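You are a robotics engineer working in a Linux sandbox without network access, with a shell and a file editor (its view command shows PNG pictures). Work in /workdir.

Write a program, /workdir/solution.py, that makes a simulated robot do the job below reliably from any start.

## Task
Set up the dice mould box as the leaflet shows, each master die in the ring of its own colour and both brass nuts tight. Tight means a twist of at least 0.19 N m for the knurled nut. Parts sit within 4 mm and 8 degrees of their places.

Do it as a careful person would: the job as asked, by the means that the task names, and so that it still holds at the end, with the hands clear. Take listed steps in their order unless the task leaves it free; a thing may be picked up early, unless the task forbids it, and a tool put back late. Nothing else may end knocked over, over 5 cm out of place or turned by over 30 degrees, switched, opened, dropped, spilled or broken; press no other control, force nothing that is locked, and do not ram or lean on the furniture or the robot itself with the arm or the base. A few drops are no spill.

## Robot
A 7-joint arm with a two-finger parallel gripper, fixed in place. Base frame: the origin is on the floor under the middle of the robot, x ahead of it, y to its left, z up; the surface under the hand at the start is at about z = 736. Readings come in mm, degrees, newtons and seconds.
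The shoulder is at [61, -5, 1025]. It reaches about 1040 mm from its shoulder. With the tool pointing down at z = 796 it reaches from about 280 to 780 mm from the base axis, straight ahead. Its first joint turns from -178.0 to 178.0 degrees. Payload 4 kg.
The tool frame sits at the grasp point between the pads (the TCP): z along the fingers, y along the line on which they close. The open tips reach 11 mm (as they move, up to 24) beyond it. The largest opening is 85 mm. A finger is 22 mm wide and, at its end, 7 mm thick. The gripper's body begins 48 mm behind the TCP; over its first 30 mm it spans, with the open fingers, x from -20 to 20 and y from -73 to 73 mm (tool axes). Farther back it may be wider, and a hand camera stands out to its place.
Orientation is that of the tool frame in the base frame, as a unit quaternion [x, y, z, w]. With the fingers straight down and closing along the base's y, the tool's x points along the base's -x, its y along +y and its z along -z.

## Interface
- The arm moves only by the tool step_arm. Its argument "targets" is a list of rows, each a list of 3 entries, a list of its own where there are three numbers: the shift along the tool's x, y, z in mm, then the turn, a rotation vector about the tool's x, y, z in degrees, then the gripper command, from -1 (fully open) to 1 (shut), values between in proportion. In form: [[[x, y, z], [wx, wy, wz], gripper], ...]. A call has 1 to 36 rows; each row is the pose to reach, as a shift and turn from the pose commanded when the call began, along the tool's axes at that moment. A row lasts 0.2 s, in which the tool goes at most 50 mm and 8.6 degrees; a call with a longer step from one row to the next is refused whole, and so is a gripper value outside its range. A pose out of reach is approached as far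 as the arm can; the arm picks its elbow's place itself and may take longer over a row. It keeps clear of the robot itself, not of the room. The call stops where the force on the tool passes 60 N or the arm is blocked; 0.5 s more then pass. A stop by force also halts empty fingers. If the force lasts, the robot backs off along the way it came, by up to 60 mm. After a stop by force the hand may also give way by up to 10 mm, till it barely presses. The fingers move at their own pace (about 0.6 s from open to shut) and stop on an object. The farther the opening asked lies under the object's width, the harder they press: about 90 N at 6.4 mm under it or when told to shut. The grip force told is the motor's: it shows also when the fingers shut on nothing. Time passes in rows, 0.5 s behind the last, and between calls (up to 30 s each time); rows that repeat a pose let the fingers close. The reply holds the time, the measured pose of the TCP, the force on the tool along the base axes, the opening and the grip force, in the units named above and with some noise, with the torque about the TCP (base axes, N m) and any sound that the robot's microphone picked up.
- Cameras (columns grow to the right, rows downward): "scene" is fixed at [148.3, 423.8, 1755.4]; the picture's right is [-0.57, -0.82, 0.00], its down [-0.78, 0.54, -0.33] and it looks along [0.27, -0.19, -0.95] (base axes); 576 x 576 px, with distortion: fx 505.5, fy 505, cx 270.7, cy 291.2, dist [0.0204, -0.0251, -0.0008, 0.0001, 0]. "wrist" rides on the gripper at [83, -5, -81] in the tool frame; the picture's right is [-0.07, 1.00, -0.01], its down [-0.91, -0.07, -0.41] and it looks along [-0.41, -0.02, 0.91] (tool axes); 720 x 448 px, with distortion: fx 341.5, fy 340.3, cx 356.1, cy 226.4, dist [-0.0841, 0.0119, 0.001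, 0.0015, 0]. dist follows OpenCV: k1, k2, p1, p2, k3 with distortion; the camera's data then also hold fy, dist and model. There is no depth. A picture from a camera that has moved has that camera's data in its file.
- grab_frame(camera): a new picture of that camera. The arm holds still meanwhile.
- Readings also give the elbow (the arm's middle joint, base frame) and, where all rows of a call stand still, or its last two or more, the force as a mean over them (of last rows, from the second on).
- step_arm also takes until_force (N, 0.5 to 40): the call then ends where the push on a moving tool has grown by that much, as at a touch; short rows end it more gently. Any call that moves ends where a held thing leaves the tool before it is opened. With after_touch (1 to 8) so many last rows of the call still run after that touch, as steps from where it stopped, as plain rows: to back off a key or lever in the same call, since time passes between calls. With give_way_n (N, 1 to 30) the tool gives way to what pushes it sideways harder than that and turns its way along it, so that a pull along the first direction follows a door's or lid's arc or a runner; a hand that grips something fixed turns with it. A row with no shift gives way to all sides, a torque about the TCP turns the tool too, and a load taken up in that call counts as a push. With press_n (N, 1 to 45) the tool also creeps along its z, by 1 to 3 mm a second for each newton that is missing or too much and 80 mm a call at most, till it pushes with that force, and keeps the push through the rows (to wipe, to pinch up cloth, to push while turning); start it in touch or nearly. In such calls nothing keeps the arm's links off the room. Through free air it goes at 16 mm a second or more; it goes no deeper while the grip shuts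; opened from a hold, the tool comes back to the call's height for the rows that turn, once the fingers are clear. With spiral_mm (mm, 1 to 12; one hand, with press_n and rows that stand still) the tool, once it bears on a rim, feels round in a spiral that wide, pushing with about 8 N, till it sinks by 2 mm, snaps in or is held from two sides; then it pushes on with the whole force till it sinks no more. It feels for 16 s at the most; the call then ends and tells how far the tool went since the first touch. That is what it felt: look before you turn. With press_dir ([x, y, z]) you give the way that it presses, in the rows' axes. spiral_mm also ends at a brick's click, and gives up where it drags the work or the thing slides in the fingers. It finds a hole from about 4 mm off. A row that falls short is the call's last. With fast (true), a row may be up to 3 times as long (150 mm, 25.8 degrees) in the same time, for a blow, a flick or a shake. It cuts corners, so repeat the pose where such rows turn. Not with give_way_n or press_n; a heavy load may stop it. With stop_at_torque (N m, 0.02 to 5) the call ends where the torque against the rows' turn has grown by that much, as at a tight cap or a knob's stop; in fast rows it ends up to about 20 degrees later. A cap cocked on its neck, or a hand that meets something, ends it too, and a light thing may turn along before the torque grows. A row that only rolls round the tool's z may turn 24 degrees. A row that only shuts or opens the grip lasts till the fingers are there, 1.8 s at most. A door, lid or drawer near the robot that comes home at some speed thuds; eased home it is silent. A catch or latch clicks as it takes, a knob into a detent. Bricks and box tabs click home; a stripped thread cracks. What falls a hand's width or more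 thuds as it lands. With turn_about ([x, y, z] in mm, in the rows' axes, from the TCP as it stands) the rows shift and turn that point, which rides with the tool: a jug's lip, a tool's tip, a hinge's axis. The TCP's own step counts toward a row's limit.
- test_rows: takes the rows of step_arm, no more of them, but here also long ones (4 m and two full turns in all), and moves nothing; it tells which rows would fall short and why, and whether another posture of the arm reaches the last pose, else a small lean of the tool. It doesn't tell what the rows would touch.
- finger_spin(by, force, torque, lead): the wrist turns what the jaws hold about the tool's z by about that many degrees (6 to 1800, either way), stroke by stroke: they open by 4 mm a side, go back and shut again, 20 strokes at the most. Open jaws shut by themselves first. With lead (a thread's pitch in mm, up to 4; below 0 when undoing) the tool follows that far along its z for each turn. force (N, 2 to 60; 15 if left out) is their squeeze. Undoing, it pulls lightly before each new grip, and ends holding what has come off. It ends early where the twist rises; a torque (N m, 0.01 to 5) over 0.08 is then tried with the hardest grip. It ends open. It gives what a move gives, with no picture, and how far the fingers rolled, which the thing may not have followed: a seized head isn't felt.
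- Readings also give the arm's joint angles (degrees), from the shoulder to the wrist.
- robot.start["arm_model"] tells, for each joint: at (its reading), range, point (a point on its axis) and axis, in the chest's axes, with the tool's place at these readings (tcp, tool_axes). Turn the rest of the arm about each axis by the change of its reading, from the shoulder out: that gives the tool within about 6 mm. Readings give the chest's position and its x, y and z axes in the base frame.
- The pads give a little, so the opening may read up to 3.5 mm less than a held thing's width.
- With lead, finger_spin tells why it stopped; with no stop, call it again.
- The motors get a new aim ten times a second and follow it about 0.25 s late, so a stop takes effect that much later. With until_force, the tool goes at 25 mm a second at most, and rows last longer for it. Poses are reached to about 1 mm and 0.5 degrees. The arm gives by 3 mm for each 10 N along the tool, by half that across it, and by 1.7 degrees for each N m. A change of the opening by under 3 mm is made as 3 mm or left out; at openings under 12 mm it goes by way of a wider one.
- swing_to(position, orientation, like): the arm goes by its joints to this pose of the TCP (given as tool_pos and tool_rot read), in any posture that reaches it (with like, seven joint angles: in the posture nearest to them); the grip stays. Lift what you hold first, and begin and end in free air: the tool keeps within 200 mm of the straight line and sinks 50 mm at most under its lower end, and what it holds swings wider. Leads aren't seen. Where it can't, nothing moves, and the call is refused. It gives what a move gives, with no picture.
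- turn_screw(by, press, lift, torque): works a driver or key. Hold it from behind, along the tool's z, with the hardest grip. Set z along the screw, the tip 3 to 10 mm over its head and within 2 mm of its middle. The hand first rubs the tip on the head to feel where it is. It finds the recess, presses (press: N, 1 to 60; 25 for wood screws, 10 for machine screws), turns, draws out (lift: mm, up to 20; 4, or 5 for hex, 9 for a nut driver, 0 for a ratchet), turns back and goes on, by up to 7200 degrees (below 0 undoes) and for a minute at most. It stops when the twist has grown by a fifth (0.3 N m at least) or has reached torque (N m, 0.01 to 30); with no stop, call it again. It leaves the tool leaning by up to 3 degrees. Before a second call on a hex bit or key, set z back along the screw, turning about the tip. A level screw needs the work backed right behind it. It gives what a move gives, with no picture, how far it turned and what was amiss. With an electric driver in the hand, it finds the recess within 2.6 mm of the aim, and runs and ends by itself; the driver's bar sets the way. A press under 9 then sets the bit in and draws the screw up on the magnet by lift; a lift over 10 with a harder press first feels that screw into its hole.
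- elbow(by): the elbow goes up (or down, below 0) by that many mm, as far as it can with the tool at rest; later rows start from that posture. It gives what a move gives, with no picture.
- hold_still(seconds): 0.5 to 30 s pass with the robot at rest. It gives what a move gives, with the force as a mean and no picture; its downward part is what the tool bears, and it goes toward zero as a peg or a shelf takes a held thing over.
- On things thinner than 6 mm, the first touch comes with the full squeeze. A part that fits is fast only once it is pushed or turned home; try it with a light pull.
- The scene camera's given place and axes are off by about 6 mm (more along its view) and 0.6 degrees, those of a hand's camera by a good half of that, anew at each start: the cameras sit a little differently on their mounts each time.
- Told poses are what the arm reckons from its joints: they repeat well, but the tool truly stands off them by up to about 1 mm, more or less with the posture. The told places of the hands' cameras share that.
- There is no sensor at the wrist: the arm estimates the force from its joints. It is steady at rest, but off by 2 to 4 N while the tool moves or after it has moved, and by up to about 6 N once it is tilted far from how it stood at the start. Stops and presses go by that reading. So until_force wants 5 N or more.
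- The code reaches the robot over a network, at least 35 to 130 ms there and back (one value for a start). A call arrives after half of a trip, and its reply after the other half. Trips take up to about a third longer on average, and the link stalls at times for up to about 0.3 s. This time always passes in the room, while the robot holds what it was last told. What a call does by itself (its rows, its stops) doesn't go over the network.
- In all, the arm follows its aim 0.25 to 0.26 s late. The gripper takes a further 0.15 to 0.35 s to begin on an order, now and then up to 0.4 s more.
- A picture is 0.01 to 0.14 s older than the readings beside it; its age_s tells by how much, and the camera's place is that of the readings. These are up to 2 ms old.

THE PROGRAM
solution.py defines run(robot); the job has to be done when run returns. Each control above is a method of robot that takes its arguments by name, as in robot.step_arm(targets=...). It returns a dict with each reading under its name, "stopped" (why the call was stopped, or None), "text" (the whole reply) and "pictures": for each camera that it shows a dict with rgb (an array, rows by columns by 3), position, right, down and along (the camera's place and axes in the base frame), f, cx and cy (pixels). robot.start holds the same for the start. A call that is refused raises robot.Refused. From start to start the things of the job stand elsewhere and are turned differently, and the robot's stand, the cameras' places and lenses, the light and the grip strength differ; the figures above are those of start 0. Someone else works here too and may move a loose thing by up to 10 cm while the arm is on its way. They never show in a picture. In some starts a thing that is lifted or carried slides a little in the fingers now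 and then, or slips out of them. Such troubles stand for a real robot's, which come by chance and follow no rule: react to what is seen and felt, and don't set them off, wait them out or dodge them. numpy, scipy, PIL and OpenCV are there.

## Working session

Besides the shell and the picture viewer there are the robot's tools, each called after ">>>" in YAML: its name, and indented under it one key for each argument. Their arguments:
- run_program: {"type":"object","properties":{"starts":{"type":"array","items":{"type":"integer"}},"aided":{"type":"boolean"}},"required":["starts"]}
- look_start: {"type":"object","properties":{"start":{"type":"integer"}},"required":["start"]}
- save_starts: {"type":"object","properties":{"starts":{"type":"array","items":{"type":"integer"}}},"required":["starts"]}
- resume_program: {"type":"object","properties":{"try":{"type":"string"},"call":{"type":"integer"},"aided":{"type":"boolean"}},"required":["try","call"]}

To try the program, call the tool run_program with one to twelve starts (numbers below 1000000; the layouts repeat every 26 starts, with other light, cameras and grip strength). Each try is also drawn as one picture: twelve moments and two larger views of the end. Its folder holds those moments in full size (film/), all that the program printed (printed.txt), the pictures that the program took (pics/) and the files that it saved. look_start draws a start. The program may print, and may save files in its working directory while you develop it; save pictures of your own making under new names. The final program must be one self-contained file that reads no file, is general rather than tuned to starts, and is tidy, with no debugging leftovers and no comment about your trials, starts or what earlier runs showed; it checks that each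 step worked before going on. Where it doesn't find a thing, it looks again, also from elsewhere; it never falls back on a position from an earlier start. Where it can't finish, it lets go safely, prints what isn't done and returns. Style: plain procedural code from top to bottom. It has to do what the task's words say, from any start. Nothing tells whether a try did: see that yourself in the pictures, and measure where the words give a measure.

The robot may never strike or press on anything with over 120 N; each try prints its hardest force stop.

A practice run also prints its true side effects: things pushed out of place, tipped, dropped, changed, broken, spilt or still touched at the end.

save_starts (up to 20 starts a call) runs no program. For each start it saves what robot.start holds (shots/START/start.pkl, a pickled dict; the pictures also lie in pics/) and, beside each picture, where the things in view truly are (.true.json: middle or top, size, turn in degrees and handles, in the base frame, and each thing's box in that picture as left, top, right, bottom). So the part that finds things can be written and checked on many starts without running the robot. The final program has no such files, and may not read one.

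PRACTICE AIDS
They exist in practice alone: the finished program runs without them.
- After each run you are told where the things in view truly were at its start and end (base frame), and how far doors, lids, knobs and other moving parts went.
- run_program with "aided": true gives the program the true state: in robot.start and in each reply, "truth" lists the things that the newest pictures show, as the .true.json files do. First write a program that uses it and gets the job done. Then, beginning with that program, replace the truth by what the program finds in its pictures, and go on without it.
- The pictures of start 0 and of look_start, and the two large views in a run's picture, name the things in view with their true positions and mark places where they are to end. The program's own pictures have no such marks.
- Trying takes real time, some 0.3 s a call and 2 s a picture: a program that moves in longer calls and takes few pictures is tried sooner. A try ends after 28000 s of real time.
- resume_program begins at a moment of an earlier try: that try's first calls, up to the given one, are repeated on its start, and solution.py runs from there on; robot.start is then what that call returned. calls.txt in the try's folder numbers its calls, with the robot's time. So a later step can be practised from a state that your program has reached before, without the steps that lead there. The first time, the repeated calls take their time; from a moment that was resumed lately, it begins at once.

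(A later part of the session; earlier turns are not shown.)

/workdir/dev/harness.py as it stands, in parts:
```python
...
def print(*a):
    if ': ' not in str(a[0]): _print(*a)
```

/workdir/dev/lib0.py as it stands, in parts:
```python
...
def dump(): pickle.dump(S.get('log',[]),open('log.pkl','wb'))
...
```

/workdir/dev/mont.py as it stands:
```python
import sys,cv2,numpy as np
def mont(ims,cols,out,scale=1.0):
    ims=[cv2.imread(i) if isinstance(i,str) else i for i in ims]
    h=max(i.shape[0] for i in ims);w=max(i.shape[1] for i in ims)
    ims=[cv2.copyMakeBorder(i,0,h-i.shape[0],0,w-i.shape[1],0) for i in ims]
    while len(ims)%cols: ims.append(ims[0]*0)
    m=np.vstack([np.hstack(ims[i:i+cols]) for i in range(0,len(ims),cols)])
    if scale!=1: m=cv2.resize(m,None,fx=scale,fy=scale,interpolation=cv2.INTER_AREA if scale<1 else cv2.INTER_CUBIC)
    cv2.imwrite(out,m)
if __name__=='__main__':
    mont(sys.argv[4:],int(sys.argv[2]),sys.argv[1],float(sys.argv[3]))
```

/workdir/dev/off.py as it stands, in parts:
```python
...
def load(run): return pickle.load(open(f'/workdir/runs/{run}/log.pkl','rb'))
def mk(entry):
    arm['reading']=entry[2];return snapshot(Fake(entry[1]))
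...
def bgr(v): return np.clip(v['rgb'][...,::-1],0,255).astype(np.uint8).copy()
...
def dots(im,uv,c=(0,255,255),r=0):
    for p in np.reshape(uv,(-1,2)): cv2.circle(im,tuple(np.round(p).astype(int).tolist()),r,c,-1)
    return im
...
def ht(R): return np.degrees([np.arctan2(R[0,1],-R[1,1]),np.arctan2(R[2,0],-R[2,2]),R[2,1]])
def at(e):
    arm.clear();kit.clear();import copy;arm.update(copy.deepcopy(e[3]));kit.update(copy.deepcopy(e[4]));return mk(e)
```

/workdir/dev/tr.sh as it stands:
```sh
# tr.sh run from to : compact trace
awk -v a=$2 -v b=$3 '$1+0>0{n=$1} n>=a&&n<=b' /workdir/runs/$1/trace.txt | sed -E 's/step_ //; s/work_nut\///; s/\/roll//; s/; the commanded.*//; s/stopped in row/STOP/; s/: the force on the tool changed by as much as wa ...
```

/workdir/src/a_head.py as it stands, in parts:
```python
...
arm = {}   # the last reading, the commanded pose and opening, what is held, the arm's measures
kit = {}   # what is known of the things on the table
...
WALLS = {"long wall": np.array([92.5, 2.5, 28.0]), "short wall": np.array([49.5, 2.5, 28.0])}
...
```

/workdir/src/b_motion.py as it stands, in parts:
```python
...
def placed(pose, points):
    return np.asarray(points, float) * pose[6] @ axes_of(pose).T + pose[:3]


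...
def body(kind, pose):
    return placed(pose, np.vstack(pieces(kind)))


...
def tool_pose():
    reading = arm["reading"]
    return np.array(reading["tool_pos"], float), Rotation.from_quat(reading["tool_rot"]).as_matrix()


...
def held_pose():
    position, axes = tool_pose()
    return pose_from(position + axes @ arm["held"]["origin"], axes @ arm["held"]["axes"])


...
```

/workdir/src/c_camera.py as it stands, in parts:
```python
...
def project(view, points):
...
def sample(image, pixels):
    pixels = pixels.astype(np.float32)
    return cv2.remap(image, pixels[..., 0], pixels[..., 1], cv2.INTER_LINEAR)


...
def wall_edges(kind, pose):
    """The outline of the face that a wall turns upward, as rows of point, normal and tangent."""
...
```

```bash
cd /workdir; cat > dev/tw.sh <<'E'
# tw.sh run pattern nth : notes from the nth match of pattern on
awk -v p="$2" -v k=${3:-1} '$0~p{c++} c>=k{ if($1+0>0) n=$1; if($1~/^#/&&$2!="faces"&&$2!="plate"&&$2!="short"&&!($2=="plan"&&$0~/inf/)) print n,$0; else if($0~/thud|sound/) print substr($0,1,60), substr($0,length($0)-60)}' /workdir/runs/$1/trace.txt | sed -E 's/([0-9])\.[0-9]+( |\])/\1\2/g; s/  +/ /g; s/ agree.*//' | cut -c1-130 | head -${4:-40}
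E
for s in 109 103; do sh dev/tw.sh 033_start$s "^##  topple" 2 26; echo; done
```

```text
 ## topple 1167.2
 # plan short wall 5 15 0 [ 441 -125 733] -83 [-83 0. 0. ]
586 # wall [-0 0 0. 0. 0. -0 0. ] 0.8846153846153846
597 ## fitting a short wall 1201.1
608 # flat short wall [ 434 -126 734 89 -0 96]
608 # plan short wall 7 63 70 [ 451 -375 733] -108 [-83 -20. -0. ]
618 swing rearrange/set_down t 1260 p 415 -342 929 ing left the tool; the commanded pose is now the measured one
618 # SETBACK fitting a short wall it slipped out of the fingers
619 step_ let_go/set_jaws/roll t 1261 p 415 -342 929. .9 0 F 5 -1 2 T 0 0 -0 w 50 0 heard: thud
630 # flat short wall [ 235 -392 807 -0. 88 42]
630 # plan short wall 4 15 0 [595 113 744] 19 [-83 0. 0. ]
634 # wall [-0 0 0. 0. 0. -0 0. ] 0.6428571428571429
652 # NOTE proud -0.1
658 # stands 0.54
658 # stands 0.64
658 # stands 0.54
658 # stands 0.76
658 # stands 0.70
658 # stands 0.61
658 # stands 0.74
658 # stands 0.49
658 # stands 0.81
658 # stands 0.46
658 # stands 0.77
658 ## fitting a short wall 1346.8
682 # flat short wall [983 252 749 145 -5 88]

 ## topple 1051.1
 # plan short wall 4 16 0 [ 376 -374 737] -114 [-89 0. 0. ]
523 # wall [ 0 -1 0. 0. 0. 0 0. ] 0.6428571428571429
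534 ## fitting a short wall 1077.3
545 # flat short wall [ 361 -367 737 90 0 64]
545 # plan short wall 6 66 70 [ 376 -374 737] -79 [-115 -20. 0. ]
555 swing rearrange/set_down t 1136 p 207 -438 929 ing left the tool; the commanded pose is now the measured one
555 # SETBACK fitting a short wall it slipped out of the fingers
556 step_ let_go/set_jaws/roll t 1138 p 206 -438 929. -0 F 1 -0 -1 T 0 0 -0 w 52 0 heard: thud
567 # flat short wall [ -18 -447 786 -0. 89 4]
567 # plan short wall 4 16 0 [ 567 -146 747] 10 [-89 0. 0. ]
571 # wall [ 0 -1 0. 0. 0. 0 0. ] 0.6428571428571429
589 # NOTE proud -0.9
595 # stands 0.44
595 # stands 0.56
595 # stands 0.56
595 # stands 0.77
595 # stands 0.55
595 # stands 0.70
595 # stands 0.75
595 # stands 0.51
595 # stands 0.59
595 # stands 0.67
595 # stands 0.73
595 ## fitting a short wall 1223.9
617 # flat short wall [900 -5 814 -0. 97 78 ]
```

```bash
cd /workdir; sh dev/tw.sh 033_start205 "^##  topple" 1 36; echo; sh dev/tw.sh 033_start201 "^##  topple" 2 36
```

```text
 ## topple 669.2
 # plan long wall 3 16 0 [-265 -479 739. ] -189 [-176 0. 0. ]
369 # wall [-0 0 0. 0. 0. -0 0. ] 0.9772727272727273
375 swing topple/set_down t 687 p -265 -479 929 h 1 ing left the tool; the commanded pose is now the measured one
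375 # SETBACK topple it slipped out of the fingers
387 # flat long wall [-275 -497 765 0. -0 170]
387 # plan long wall 3 16 -0 [-275 -479 739. ] -190 [170 0. -0. ]
391 # wall [-0 0 0. 0. 0. 0 0. ] 0.925531914893617
402 ## fitting a long wall 753.6
413 # flat long wall [-273 -467 740 92 -1 170]
413 # plan long wall 18 67 69 [-285 -469 739. ] -191 [169 -20. -2 ]
422 step_ rearrange/set_down t 807 p -297 -461 1021 ing left the tool; the commanded pose is now the measured one
422 # SETBACK fitting a long wall it slipped out of the fingers
434 # flat long wall [-272 -468 739 91 -0 173]
434 # plan long wall 6 67 70 [-285 -469 739. ] -191 [172 -20. -0. ]
457 # flat long wall [-286 -468 832 -0. 89 78]
457 # plan long wall 10 16 70 [-285 -469 739. ] -61 [ 78 -20. -0. ]
466 # NOTE refused swing [-161 41 0. 83 -67 86 126 ]
467 # NOTE refused swing [-161 41 0. 83 -67 86 126 ]
482 # flat long wall [-261 -454 741 88 0 118 ]
482 # plan long wall 6 67 70 [-285 -469 739. ] -191 [-60 -20. -0. ]
505 # flat long wall [-285 -468 832 -0. 89 78]
505 # plan long wall 10 16 70 [-285 -469 739. ] -61 [ 78 -20. 0. ]
514 # NOTE refused swing [-161 42. 0. 83 -67 86 126]
515 # NOTE refused swing [-161 42. 0. 83 -67 86 126]
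530 # flat long wall [-259 -455 741 88 0 118]
530 # plan long wall 6 67 70 [-285 -469 739. ] -191 [-61 -20. -0. ]
553 # flat long wall [-381 -449 739 90 -2 169]
553 # plan long wall 6 67 70 [-345 -439 739. ] -197 [168 -20. -0. ]
576 # flat long wall [-346 -438 832 -0. 89 72]
576 # plan long wall 10 16 70 [-285 -469 739. ] -61 [ 72 -20. 0. ]
585 # NOTE refused swing [-161 41 0. 83 -67 86 126]
586 # NOTE refused swing [-161 41 0. 83 -67 86 126]
593 ## clearing the hand 1346.5

 ## topple 1384.5
 # plan short wall 5 15 0 [ 461. -289 734] -100 [-84 0. 0. ]
639 # wall [-0 0 0. 0. 0. 0 0. ] 1.0
650 ## fitting a short wall 1417.8
661 # flat short wall [ 445 -286 735 89 0 78]
661 # plan short wall 6 63 70 [ 461. -289 734] -65 [-100 -20. -0. ]
684 # flat short wall [ 445 -253 734 89 0 113]
684 # plan short wall 6 63 70 [ 461. -289 734] -65 [-65 -20. -0. ]
707 # flat short wall [ 442 -256 734 89 0 115]
707 # plan short wall 6 63 70 [ 461. -289 734] -65 [-64 -20. -0. ]
730 # flat short wall [ 486 -338 734 89 1 115]
730 # plan short wall 6 63 70 [ 461. -289 734] -65 [-63 -20. -0. ]
753 # flat short wall [ 485 -336 734 89 1 116]
753 # plan short wall 6 63 70 [ 461. -289 734] -65 [-62 -20. -0. ]
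776 # flat short wall [ 486 -337 735 89 1 116]
776 # plan short wall 6 63 70 [ 461. -289 734] -65 [-62 -20. -0. ]
799 # flat short wall [ 485 -337 734 89 1 115]
799 # plan short wall 6 63 70 [ 461. -289 734] -65 [-63 -20. -0. ]
822 # flat short wall [ 487 -340 734 89 1 114]
822 # plan short wall 6 63 70 [ 461. -289 734] -65 [-64 -20. -0. ]
837 ## clearing the hand 1995.3
```

```bash
cd /workdir; f(){ sh dev/tr.sh $1 $2 $3 230 | grep -v "^#" | sed -E 's/rearrange\///; s/ T [^w]* w / w /; s/\{[^}]*\}//' | cut -c1-150; }; f 033_start201 712 722; f 033_start201 738 745 | tail -5; echo; f 033_start109 613 618; f 033_start103 551 555; echo;  f 033_start205 418 422;  f 033_start205 462 471
```

```text
712 take  p 447.4 -265.1 791.2 h -64.7 -19.9 -0.0 F -0.8 1.9 -0.8 w 64.0 0.0
713 take  p 442.0 -254.3 757.4 h -64.7 -19.9 -0.0 F 0.2 1.2 -1.5 w 64.0 0.1
714 take/set_jaws  p 442.0 -254.1 757.8 h -64.7 -19.9 0.0 F 0.3 1.2 -1.4 w 52.1 26.5
715 take/lift  p 442.2 -254.6 777.8 h -64.7 -19.9 -0.0 F 0.7 1.4 -2.0 w 52.1 26.5
716 set_down  p 442.0 -254.5 943.5 h -64.7 -19.9 0.0 F -0.7 0.2 -2.2 w 52.1 26.0
717 swing set_down  p 534.7 -326.3 942.7 h -65.6 70.1 -0.0 F 1.1 -0.2 -1.4 w 52.1 25.0
718 set_down  p 451.9 -269.8 798.1 h -65.6 70.0 0.0 F 0.5 -1.1 -0.7 w 52.1 25.4
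719 PIC 132 set_down
720 set_down/lower  p 452.8 -269.9 778.6 h -65.6 70.1 -0.1 F 0.5 -0.3 0.1 w 52.1 26.2 STOP 12
721 set_down/release/set_jaws  p 452.7 -269.9 778.6 h -65.6 70.1 -0.1 F 0.5 -0.6 -0.3 w 60.8 0.1
722 set_down/release  p 452.7 -268.4 779.7 h -65.5 70.1 -0.1 F -0.3 -0.8 -0.3 w 60.8 0.0 out of reach, approached as far as the arm can: row 1 (row 1:
741 set_down  p 452.0 -269.8 799.7 h -65.6 70.1 -0.0 F -0.1 0.9 -1.6 w 52.1 25.5
742 PIC 137 set_down
743 set_down/lower  p 452.4 -269.7 779.5 h -65.6 70.1 -0.0 F -0.2 -0.3 -0.4 w 52.1 26.2 STOP 12
744 set_down/release/set_jaws  p 452.4 -269.7 779.5 h -65.6 70.1 -0.0 F -0.1 -0.6 -0.7 w 60.8 0.0
745 set_down/release  p 452.8 -266.9 781.2 h -65.7 69.6 0.1 F -0.1 -0.6 -1.6 w 60.8 0.1 out of reach, approached as far as the arm can: row 1 (row 1: 

613 take  p 435.4 -136.6 791.8 h -83.1 -20.0 -0.1 F 1.8 0.7 1.5 w 63.2 0.0
614 take  p 434.3 -124.4 757.0 h -83.3 -20.1 -0.2 F 0.5 1.8 -0.4 w 63.2 0.0
615 take/set_jaws  p 434.3 -124.4 758.2 h -83.3 -20.1 -0.2 F 0.2 2.2 3.0 w 52.0 55.9
616 take/lift  p 434.0 -124.5 777.5 h -83.1 -19.9 -0.2 F 0.4 2.7 0.2 w 52.0 55.9
617 set_down  p 434.0 -124.8 943.4 h -83.1 -20.0 -0.1 F 0.7 1.5 -2.3 w 52.0 55.9
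618 swing set_down  p 415.8 -342.5 929.0 h -113.9 62.1 0.5 F 6.0 -1.7 2.3 w 46.5 0.0 heard: thud stopped: the held thing left the tool
551 take  p 362.5 -365.7 759.7 h -115.0 -19.8 -0.2 F 1.9 -2.6 -0.6 w 67.2 0.1
552 take/set_jaws  p 362.8 -365.5 759.8 h -115.0 -19.8 -0.2 F 2.0 -2.6 -0.5 w 55.6 42.5
553 take/lift  p 362.6 -365.8 779.9 h -114.8 -19.8 -0.2 F 1.4 -1.9 -1.0 w 55.6 42.5
554 set_down  p 362.3 -365.7 949.2 h -114.9 -19.8 -0.1 F 0.6 -2.0 -1.0 w 55.6 43.0
555 swing set_down  p 207.2 -438.4 929.7 h -122.4 30.6 0.0 F 0.5 -1.5 -1.3 w 48.4 0.0 heard: thud stopped: the held thing left the tool

418 take  p -308.7 -459.1 797.2 h 170.3 -20.0 -2.4 F -1.1 0.4 -1.0 w 67.7 0.1
419 take  p -297.1 -461.5 762.3 h 169.8 -20.0 -2.3 F 0.0 1.2 -1.8 w 67.7 0.2
420 take/set_jaws  p -296.9 -461.6 763.4 h 169.8 -20.0 -2.3 F 0.1 1.4 -2.0 w 55.4 19.5
421 take/lift  p -297.2 -461.7 783.0 h 169.8 -20.0 -2.3 F -1.1 0.0 -3.4 w 55.4 19.3
422 set_down  p -297.3 -461.6 1021.5 h 170.2 -19.8 -2.4 F -2.0 0.2 -0.9 w 50.8 0.1 heard: thud STOP 8: the held thing left the tool
462 take  p -278.8 -432.2 918.5 h 78.1 -19.8 0.1 F -0.4 2.0 0.5 w 15.8 0.1
463 take  p -280.6 -444.3 884.5 h 78.0 -19.6 0.1 F -1.1 1.2 -0.1 w 15.8 0.2
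464 take/set_jaws  p -281.5 -444.1 884.5 h 78.0 -19.6 0.1 F -0.8 1.5 -0.1 w 5.0 31.0
465 take/lift  p -281.2 -444.1 904.6 h 78.0 -19.6 0.1 F -0.3 1.0 -1.9 w 5.0 30.8
466 set_down  p -281.3 -443.8 1050.1 h 78.0 -19.6 0.1 F -1.0 1.1 -1.7 w 4.7 31.2
467 swing set_down  p -295.9 -434.1 1049.7 h -171.8 25.1 -0.0 F 1.1 0.7 -0.4 w 4.7 31.3
468 swing set_down  p -303.7 -428.6 1049.8 h -116.3 47.4 -0.1 F 0.2 1.4 -0.5 w 4.7 31.1
469 swing set_down  p -310.9 -424.5 1049.4 h -61.4 69.8 0.1 F -2.2 1.4 -1.2 w 4.7 30.9
470 set_down  p -311.2 -424.5 811.8 h -61.4 69.8 0.1 F -0.5 2.7 -1.0 w 4.7 31.5
471 PIC 86 set_down
```

```bash
cd /workdir/dev; cat > v1.py <<'E'
from off import *
ims=[]
for run,pts in (('033_start109',[(415,-342),(451,-375),(434,-126)]),('033_start103',[(207,-438),(376,-374)]),('033_start205',[(-285,-469)]),('033_start201',[(461,-289)])):
    L=load(run);at(L[30]);im=np.zeros((420,420,3),np.uint8)+60;f=lambda p:np.array([210-p[...,1]/5,290-p[...,0]/5]).T
    V=[mk(e) for e in L[:7]];g=np.stack(np.meshgrid(np.arange(420),np.arange(420)),-1);P=np.dstack([(290-g[...,1])*5,(210-g[...,0])*5,g[...,0]*0+kit['table']])
    for v in V:
        uv=project(v,P);m=(sample(v['open'],uv)>.9)&((P-v['position'])@v['along']>100);im[m]=sample(bgr(v),uv)[m]
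    dots(im,f(kit['mat']),(0,255,255));dots(im,f(np.array(pts+[(0,0)],float)),(0,0,255),3);ims.append(im[40:400])
mont(ims,2,'/workdir/m1.png',1)
E
python3 v1.py; grep "# flat" ../runs/033_start10[39]/trace.txt | sed -E 's/.*start//; s/ +/ /g' | cut -c1-130 | awk 'NR<9||/^109/' | head -20
```

```text
103/trace.txt:# flat long wall [ 351.02 -377.19 737.39 89.82 0.81 63.01] agree 0.89 share 0.68
103/trace.txt:# flat long wall [ 375.26 -484.99 829.33 0. 89.87 147.77] agree 0.63 share 0.91
103/trace.txt:# flat long wall [ 376.63 -484.2 763.5 0. -0.3 8.02] agree 0.55 share 0.82
103/trace.txt:# flat short wall [ 361.57 -367.83 737.67 90.01 0.61 64.48] agree 0.93 share 1.00
103/trace.txt:# flat short wall [ -18.72 -447.23 786.27 -0. 89.91 4.47] agree 0.16 share 0.11
103/trace.txt:# flat short wall [900.83 -5.37 814.25 -0. 97.44 78.6 ] agree 0.45 share 0.16
103/trace.txt:# flat short wall [914.92 2.76 793.12 -0. 83.28 81.99] agree 0.20 share 0.29
103/trace.txt:# flat short wall [949.98 540.87 786.84 0. 89.97 86.98] agree 0.16 share 0.01
109/trace.txt:# flat long wall [ 463.18 -313.5 735.2 89.82 0.97 76.84] agree 0.92 share 0.83
109/trace.txt:# flat long wall [ 510.26 -423.27 821.04 -0. 86.89 106.5 ] agree 0.70 share 0.85
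109/trace.txt:# flat long wall [ 471.31 -398.65 758.89 0. 0.19 70.91] agree 0.61 share 0.99
109/trace.txt:# flat short wall [ 434.34 -126.59 734.94 89.46 -0.04 96.64] agree 0.91 share 1.00
109/trace.txt:# flat short wall [ 235.88 -392.12 807.53 -0. 88.48 42.58] agree 0.16 share 0.17
109/trace.txt:# flat short wall [983.99 252.35 749.71 145.18 -5.39 88.11] agree 0.24 share 0.09
109/trace.txt:# flat short wall [1036.14 190.86 720.68 121.7 15.8 64.05] agree 0.36 share 0.42
```

View /workdir/m1.png

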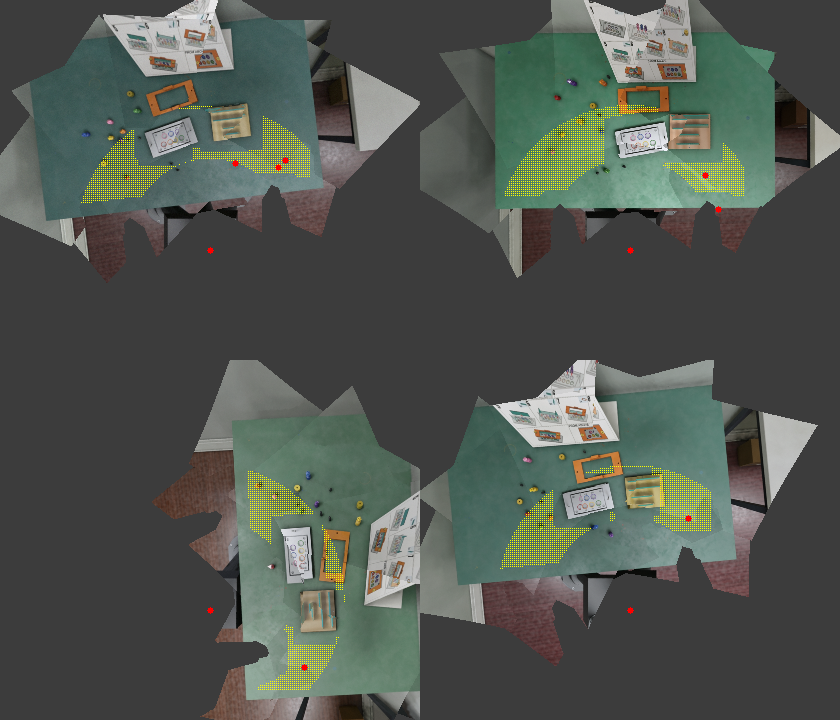

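```bash
cd /workdir; f(){ sh dev/tr.sh $1 $2 $3 230 | grep -v "^#" | sed -E 's/rearrange\///; s/ T [^w]* w / w /; s/\{[^}]*\}//' | cut -c1-130; }; f 033_start205 472 477;  f 033_start205 519 523; f 033_start205 541 547; grep "^@" runs/033_start204/trace.txt | cut -c3-140
```

```text
472 set_down/lower  p -310.5 -424.2 792.4 h -61.4 70.2 0.1 F -1.4 1.6 -0.9 w 4.7 31.3 STOP 13
473 set_down/release/set_jaws  p -310.5 -424.3 792.4 h -61.4 70.2 0.1 F -1.3 1.6 -0.9 w 13.0 0.0
474 set_down/release  p -335.8 -378.7 811.7 h -61.4 70.2 0.1 F -1.3 2.2 -1.2 w 13.0 0.0
475 choose/pick_out/examine/set_jaws  p -335.3 -378.2 811.7 h -61.4 70.2 0.2 F -1.6 1.9 -1.6 w 85.0 0.1
476 choose/pick_out/examine  p -335.0 -378.5 934.8 h -61.5 70.0 0.3 F -1.7 2.2 -1.1 w 85.0 0.0
477 swing choose/pick_out/examine  p -320.8 -412.2 982.0 h 103.9 3.9 0.1 F 0.9 0.4 -1.3 w 85.0 0.1
519 PIC 96 set_down
520 set_down/lower  p -310.5 -424.5 792.3 h -61.5 70.1 -0.1 F -2.5 1.1 -0.4 w 4.7 31.5 STOP 12
521 set_down/release/set_jaws  p -310.5 -424.5 792.2 h -61.5 70.1 -0.1 F -2.6 1.2 -0.5 w 13.0 0.0
522 set_down/release  p -335.5 -379.0 811.5 h -61.6 70.0 -0.1 F -0.5 2.2 -0.5 w 13.0 0.1
523 choose/pick_out/examine/set_jaws  p -335.3 -379.1 811.3 h -61.6 70.1 -0.2 F -0.4 2.2 -0.6 w 85.3 0.0
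541 set_down  p -265.6 -473.1 849.6 h 168.6 70.0 0.0 F 2.3 -0.5 0.7 w 56.5 19.5
542 PIC 101 set_down
543 set_down/lower  p -266.5 -473.9 829.9 h 168.7 70.2 -0.2 F 2.1 0.5 0.5 w 56.5 19.6 STOP 12
544 set_down/release/set_jaws  p -265.1 -473.8 830.0 h 168.7 70.2 -0.2 F 1.9 0.6 0.1 w 65.2 0.1
545 set_down/release  p -214.7 -484.0 848.4 h 168.7 70.2 -0.2 F 2.1 0.7 0.3 w 65.5 0.1
546 choose/pick_out/examine/set_jaws  p -214.6 -484.0 848.2 h 168.7 70.2 -0.2 F 2.0 0.8 0.4 w 85.3 0.0
547 choose/pick_out/examine  p -214.7 -483.4 1026.6 h 168.8 69.8 -0.2 F 2.7 0.2 -1.3 w 85.3 0.0
still -0.04 -0.03 -0.04 -0.04 -0.04 -0.05 -0.05 -0.06 -0.06 -0.05 -0.06 -0.05
start p 230.2 -547.7 850.7 h 71.2 -0.1 -0.1 F -1.4 1.9 -0.8 T -0.02 -0.05 pl 201 -446 789 106 0
free 1434 p 230.3 -547.7 850.6 h 39.0 -0.1 -0.0 F 0.3 -0.3 -0.5 T -0.12 -0.14 pl 201 -446 789 106 0
free 1466 p 230.3 -547.8 850.6 h 7.1 -0.1 -0.1 F -0.8 0.0 -0.6 T -0.12 -0.13 pl 201 -446 789 106 0
free 1498 p 230.2 -547.8 850.5 h -24.7 -0.1 0.0 F -0.4 1.7 0.9 T -0.02 -0.04 pl 201 -446 789 106 0
free 1530 p 230.2 -547.8 850.4 h -56.7 -0.1 0.1 F -1.2 0.7 -1.2 T -0.08 -0.08 pl 201 -446 789 106 0
free 1562 p 230.2 -547.8 850.3 h -89.0 -0.2 -0.0 F -0.6 1.2 -1.2 T -0.18 -0.21 pl 201 -446 789 106 0
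free 1594 p 230.1 -547.8 850.3 h -120.8 -0.1 -0.1 F 0.4 1.4 -1.5 T -0.01 -0.05 pl 201 -446 789 106 0
free 1626 p 230.1 -547.8 850.2 h -152.8 -0.0 0.0 F -1.0 1.1 -0.4 T -0.06 -0.06 pl 201 -446 789 106 0
free 1658 p 230.1 -547.7 850.1 h 175.2 0.0 0.0 F -0.5 1.8 1.6 T -0.08 -0.08 pl 201 -446 789 106 0
free 1690 p 229.8 -547.9 848.9 h 39.3 -0.1 0.2 F -0.9 0.7 -1.3 T -0.1 -0.08 pl 201 -446 789 106 0
free 1722 p 229.8 -547.7 848.8 h 7.1 -0.1 0.2 F -1.2 1.0 -0.5 T -0.14 -0.14 pl 201 -446 789 106 0
free 1754 p 229.8 -547.6 848.7 h -24.5 -0.2 0.2 F -0.5 0.8 -0.7 T 0.04 0.01 pl 201 -446 789 106 0
free 1786 p 230.0 -547.5 848.6 h -56.8 -0.1 0.2 F -1.0 1.3 -1.4 T -0.05 -0.06 pl 201 -446 789 106 0
free 1818 p 230.1 -547.5 848.5 h -88.7 -0.2 0.2 F 0.3 0.2 -2.0 T -0.12 -0.12 pl 201 -446 789 106 0
free 1850 p 229.8 -547.6 848.5 h -120.8 -0.2 0.1 F 0.0 1.0 -0.6 T 0.15 0.05 pl 201 -446 789 106 0
free 1882 p 230.8 -547.6 848.4 h -152.8 -0.2 0.3 F -0.9 0.8 -1.1 T 0.04 0.06 pl 215 -443 789 98 0
grip p 231.1 -548.6 849.2 h 71.4 0.1 -0.2 F -2.2 1.2 0.0 T -0.11 -0.07 pl 216 -444 789 99 0
press 0 p 230.7 -548.5 849.2 h 63.9 0.1 -0.4 F -2.3 0.3 -0.2 T 0.09 -0.02 pl 223 -442 789 95 0
press 0 p 231.5 -548.7 849.2 h 55.7 0.1 -0.5 F -2.0 1.2 0.3 T -0.05 -0.06 pl 235 -442 789 88 0
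press 0 p 231.3 -548.5 849.2 h 47.6 -0.0 -0.5 F -0.9 -0.1 -1.3 T 0.08 -0.05 pl 246 -443 789 82 0
press 0 p 231.4 -548.6 849.2 h 39.7 0.0 -0.5 F -0.6 -0.6 -1.2 T -0.01 -0.07 pl 258 -446 789 76 0
still -0.08 -0.13 0.0 -0.13 -0.03 0.06 -0.24 -0.05 0.0 -0.19 -0.14 0.16
start p 232.5 -549.0 848.8 h 71.3 0.1 0.1 F -1.7 2.0 -0.3 T -0.02 0.08 pl 259 -446 789 76 0
free 1914 p 232.8 -549.1 848.7 h 39.4 0.1 0.1 F -0.9 2.2 -1.1 T 0.03 0.01 pl 307 -473 789 46 0
grip p 232.7 -549.7 849.3 h 71.4 -0.1 -0.1 F -0.6 1.2 -0.8 T -0.09 -0.14 pl 307 -473 789 46 0
press 0 p 232.8 -549.7 849.3 h 63.8 0.1 -0.2 F -2.9 2.2 2.9 T 0.03 -0.03 pl 315 -482 789 40 0
press 0 p 232.4 -549.2 849.4 h 55.9 0.1 -0.2 F -1.4 0.6 1.6 T -0.02 -0.1 pl 322 -491 789 33 0
press 0 p 232.5 -549.1 849.4 h 47.8 -0.1 -0.3 F -1.2 1.9 0.1 T -0.04 -0.06 pl 328 -502 789 27 0
press 0 p 233.4 -549.4 849.5 h 39.5 -0.1 -0.3 F -1.6 3.8 -0.4 T 0.04 -0.03 pl 334 -515 789 19 0
```

```bash
cd /workdir/dev; cat > v2.py <<'E'
from off import *
ims=[];S=[]
for s in (204,205,109,103,201):
    L=load('033_start%d'%s);n=0
    for i,e in enumerate(L):
        if e[0].endswith('rearrange/set_down') and e[3]['held']['part']['kind'] in WALLS and n<6:
            v=at(e);k=arm['held']['part']['kind'];p=held_pose();T=e[1]['truth'];n+=1;S.append((s,i,e))
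            T=[t for t in (T if isinstance(T,list) else T['things']) if 'wall' in t['name'] and np.linalg.norm(p[:3]-t['centre'])<25]
            B=body(k,p)
            print(s,i,k[0],ht(tool_pose()[1]).round(),'w',arm['reading']['gripper_width'],arm['reading']['grip_force'],*[(t['centre']-p[:3],t['size'],t['tilt'],t['foot_top_z']-np.array([B[:,2].min(),B[:,2].max()])) for t in T])
            if s==205 and n<4 or n==1: ims.append(cv2.resize(dots(bgr(v),project(v,placed(p,wall_edges(k,np.r_[0,0,0,90,0,0,1])[:,:3])),(0,0,255),2),None,fx=.55,fy=.55,interpolation=cv2.INTER_AREA))
pickle.dump(S,open('ends.pkl','wb'));mont(ims[:6],3,'/workdir/m1.png',1)
E
python3 v2.py | sed 's/array//g; s/  */ /g'
```

```text
204 72 l [-167. 70. -0.] w 51.9 49.3 (([ 0.71, -0.1 , 0.49]), [173.0, 5.0, 52.0], 91, ([-0.08, 1.06]))
204 77 l [-166. 70. -0.] w 51.9 49.4 (([ 0.2 , -0.61, 0.51]), [173.0, 5.0, 52.0], 90, ([-0.15, 0.17]))
204 82 l [-167. 70. 0.] w 51.9 49.5 (([ 0.21, 0.5 , -0.6 ]), [173.0, 5.0, 52.0], 90, ([-0.3 , 0.09]))
204 87 l [-167. 70. 0.] w 51.9 50.2 (([ 0.63, -0.08, 1. ]), [173.0, 5.0, 52.0], 90, ([0.32, 0.68]))
204 92 l [-167. 71. -0.] w 51.7 41.0 (([1.83, 0.57, 0.07]), [173.0, 5.0, 52.0], 90, ([0.45, 0.7 ]))
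204 97 l [-167. 70. -0.] w 51.9 50.1 (([0.34, 0.58, 0.1 ]), [173.0, 5.0, 52.0], 90, ([0.47, 0.73]))
205 81 l [169. 70. -0.] w 56.5 19.6 (([ 0.22, 0.28, -0.22]), [187.0, 5.0, 56.0], 90, ([-0.74, 0.3 ]))
205 86 l [-61. 70. 0.] w 4.7 31.5 (([ 0.39, 0.05, -0.94]), [187.0, 5.0, 56.0], 0, ([-0.36, -0.51]))
205 91 l [169. 70. -0.] w 56.5 19.7 (([0.92, 0.1 , 0.4 ]), [187.0, 5.0, 56.0], 90, ([-0.06, 0.85]))
205 96 l [-62. 70. -0.] w 4.7 30.8 (([-0.31, -0.66, -0.13]), [187.0, 5.0, 56.0], 180, ([ 0.31, -0.56]))
205 101 l [169. 70. 0.] w 56.5 19.5 (([ 0.52, 0.1 , -0.29]), [187.0, 5.0, 56.0], 90, ([0.15, 0.26]))
205 106 l [162. 70. 0.] w 56.5 20.0 (([-0.21, 0.4 , -0.16]), [187.0, 5.0, 56.0], 90, ([-0.62, -0.69]))
109 93 l [-109. 57. -0.] w 4.4 92.0 (([-0.21, -0.31, -3.62]), [173.0, 5.0, 52.0], 177, ([-8.35, 1.11]))
103 80 l [-122. 70. 0.] w 55.6 52.4 (([-0.48, -0.49, -0.54]), [185.0, 5.0, 56.0], 90, ([-0.16, 0.07]))
103 85 l [ 8. 70. -0.] w 4.8 66.9 (([ 0.35, -0.24, -0.66]), [185.0, 5.0, 56.0], 0, ([-0.54, -0.78]))
201 75 l [-102. 70. 0.] w 52.1 25.5 (([-0.37, 0.01, -0.01]), [173.0, 5.0, 52.0], 90, ([ 0.3 , -0.33]))
201 80 l [-127. 6. -0.] w 52.1 26.5 (([-0.29, 0.36, 1.37]), [173.0, 5.0, 52.0], 92, ([0.18, 2.56]))
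201 85 l [-102. 70. -0.] w 52.1 26.2 (([ 0.34, 0.52, -0.01]), [173.0, 5.0, 52.0], 90, ([-0.66, -0.36]))
201 90 l [-102. 70. 0.] w 52.1 26.3 (([ 0.46, 0.69, -0.1 ]), [173.0, 5.0, 52.0], 90, ([0.26, 0.53]))
201 95 l [-102. 60. 0.] w 4.3 40.6 (([-0.05, 0.01, 0.02]), [173.0, 5.0, 52.0], 180, ([-0.47, -0.49]))
201 100 l [-102. 70. 0.] w 52.1 25.6 (([-0.04, 0.33, -0.24]), [173.0, 5.0, 52.0], 90, ([ 0.1 , -0.58]))
```

View /workdir/m1.png

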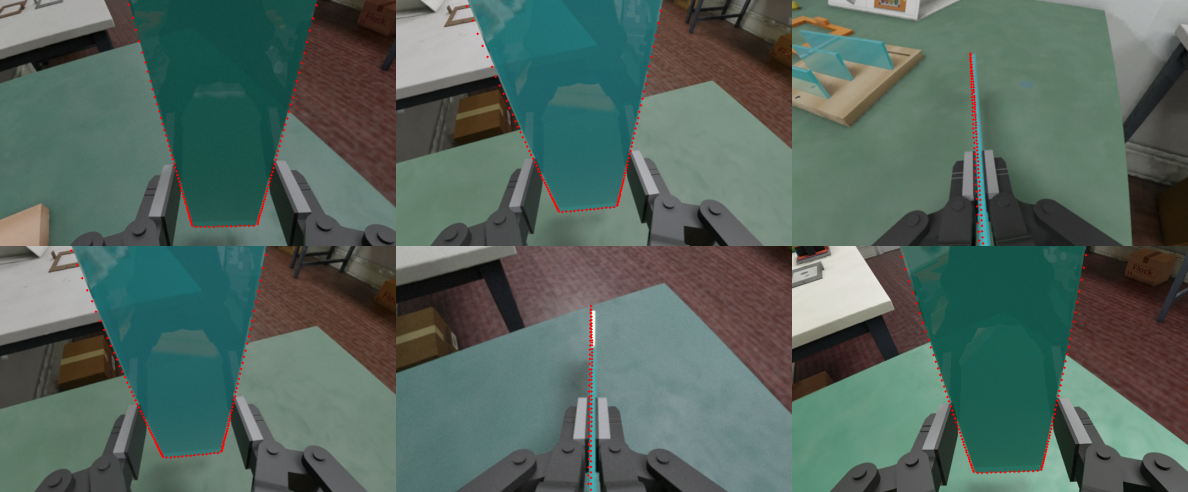

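```bash
cd /workdir; f(){ sh dev/tr.sh $1 $2 $3 230 | grep -v "^# face\|^# plan" | sed -E 's/rearrange\///; s/choose\/pick_out\///; s/ T [^w]* w / w /; s/\{[^}]*\}//' | cut -c1-130; }; n=$(grep " PIC 77 " runs/033_start204/trace.txt | cut -d' ' -f1); f 033_start204 $n $((n+7)); grep "# flat long" runs/033_start204/trace.txt | cut -c17-70; grep -c thud runs/033_start20[145]/trace.txt; cd dev; cat > v3.py <<'E'
from off import *
L=load('033_start204');M=load('033_start205');ims=[]
for e in (L[78],L[79],L[98],M[87],M[102],M[107]): ims.append(cv2.resize(bgr(at(e)),None,fx=.5,fy=.5,interpolation=cv2.INTER_AREA))
mont(ims,3,'/workdir/m1.png',1)
E
python3 v3.py
```

```text
401 PIC 77 set_down
402 set_down/lower  p -27.2 -521.8 833.7 h -166.5 69.9 -0.1 F 0.1 -1.6 1.7 w 51.9 49.0 STOP 13
403 set_down/release/set_jaws  p -27.2 -521.8 833.7 h -166.6 69.9 0.0 F 0.3 -1.8 1.4 w 60.8 0.0
404 set_down/release  p 22.8 -510.0 852.8 h -166.5 69.9 -0.1 F -1.0 -3.2 1.5 w 60.8 0.0
405 examine/set_jaws  p 23.7 -509.7 852.8 h -166.5 69.9 -0.1 F -0.6 -1.8 1.4 w 85.3 0.0
406 examine  p 23.5 -509.7 1022.7 h -166.5 69.7 -0.1 F -0.2 -2.3 1.7 w 85.3 0.1
407 swing examine  p -66.4 -466.4 1053.7 h 128.3 0.4 0.2 F -0.1 0.4 0.3 w 85.3 0.1
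408 PIC 78 examine
 [ -12.83 -480.61  751.16   89.87    0.2    20.67] agr
 [   7.77 -520.77  750.38   89.56   -0.76   23.45] agr
 [-140.78 -549.79  750.2    90.07    1.17   12.81] agr
 [   9.14 -513.62  750.06   89.66   -1.08   19.45] agr
 [  12.92 -514.18  750.98   92.06   -1.46   12.42] agr
 [   3.99 -514.23  750.29   89.37   -0.44   27.67] agr
 [ -47.17 -525.69  836.25    0.     89.49  103.34] agr
 [  -7.59 -496.05  774.59    0.     -0.16   17.22] agr
runs/033_start201/trace.txt:0
runs/033_start204/trace.txt:0
runs/033_start205/trace.txt:2
```

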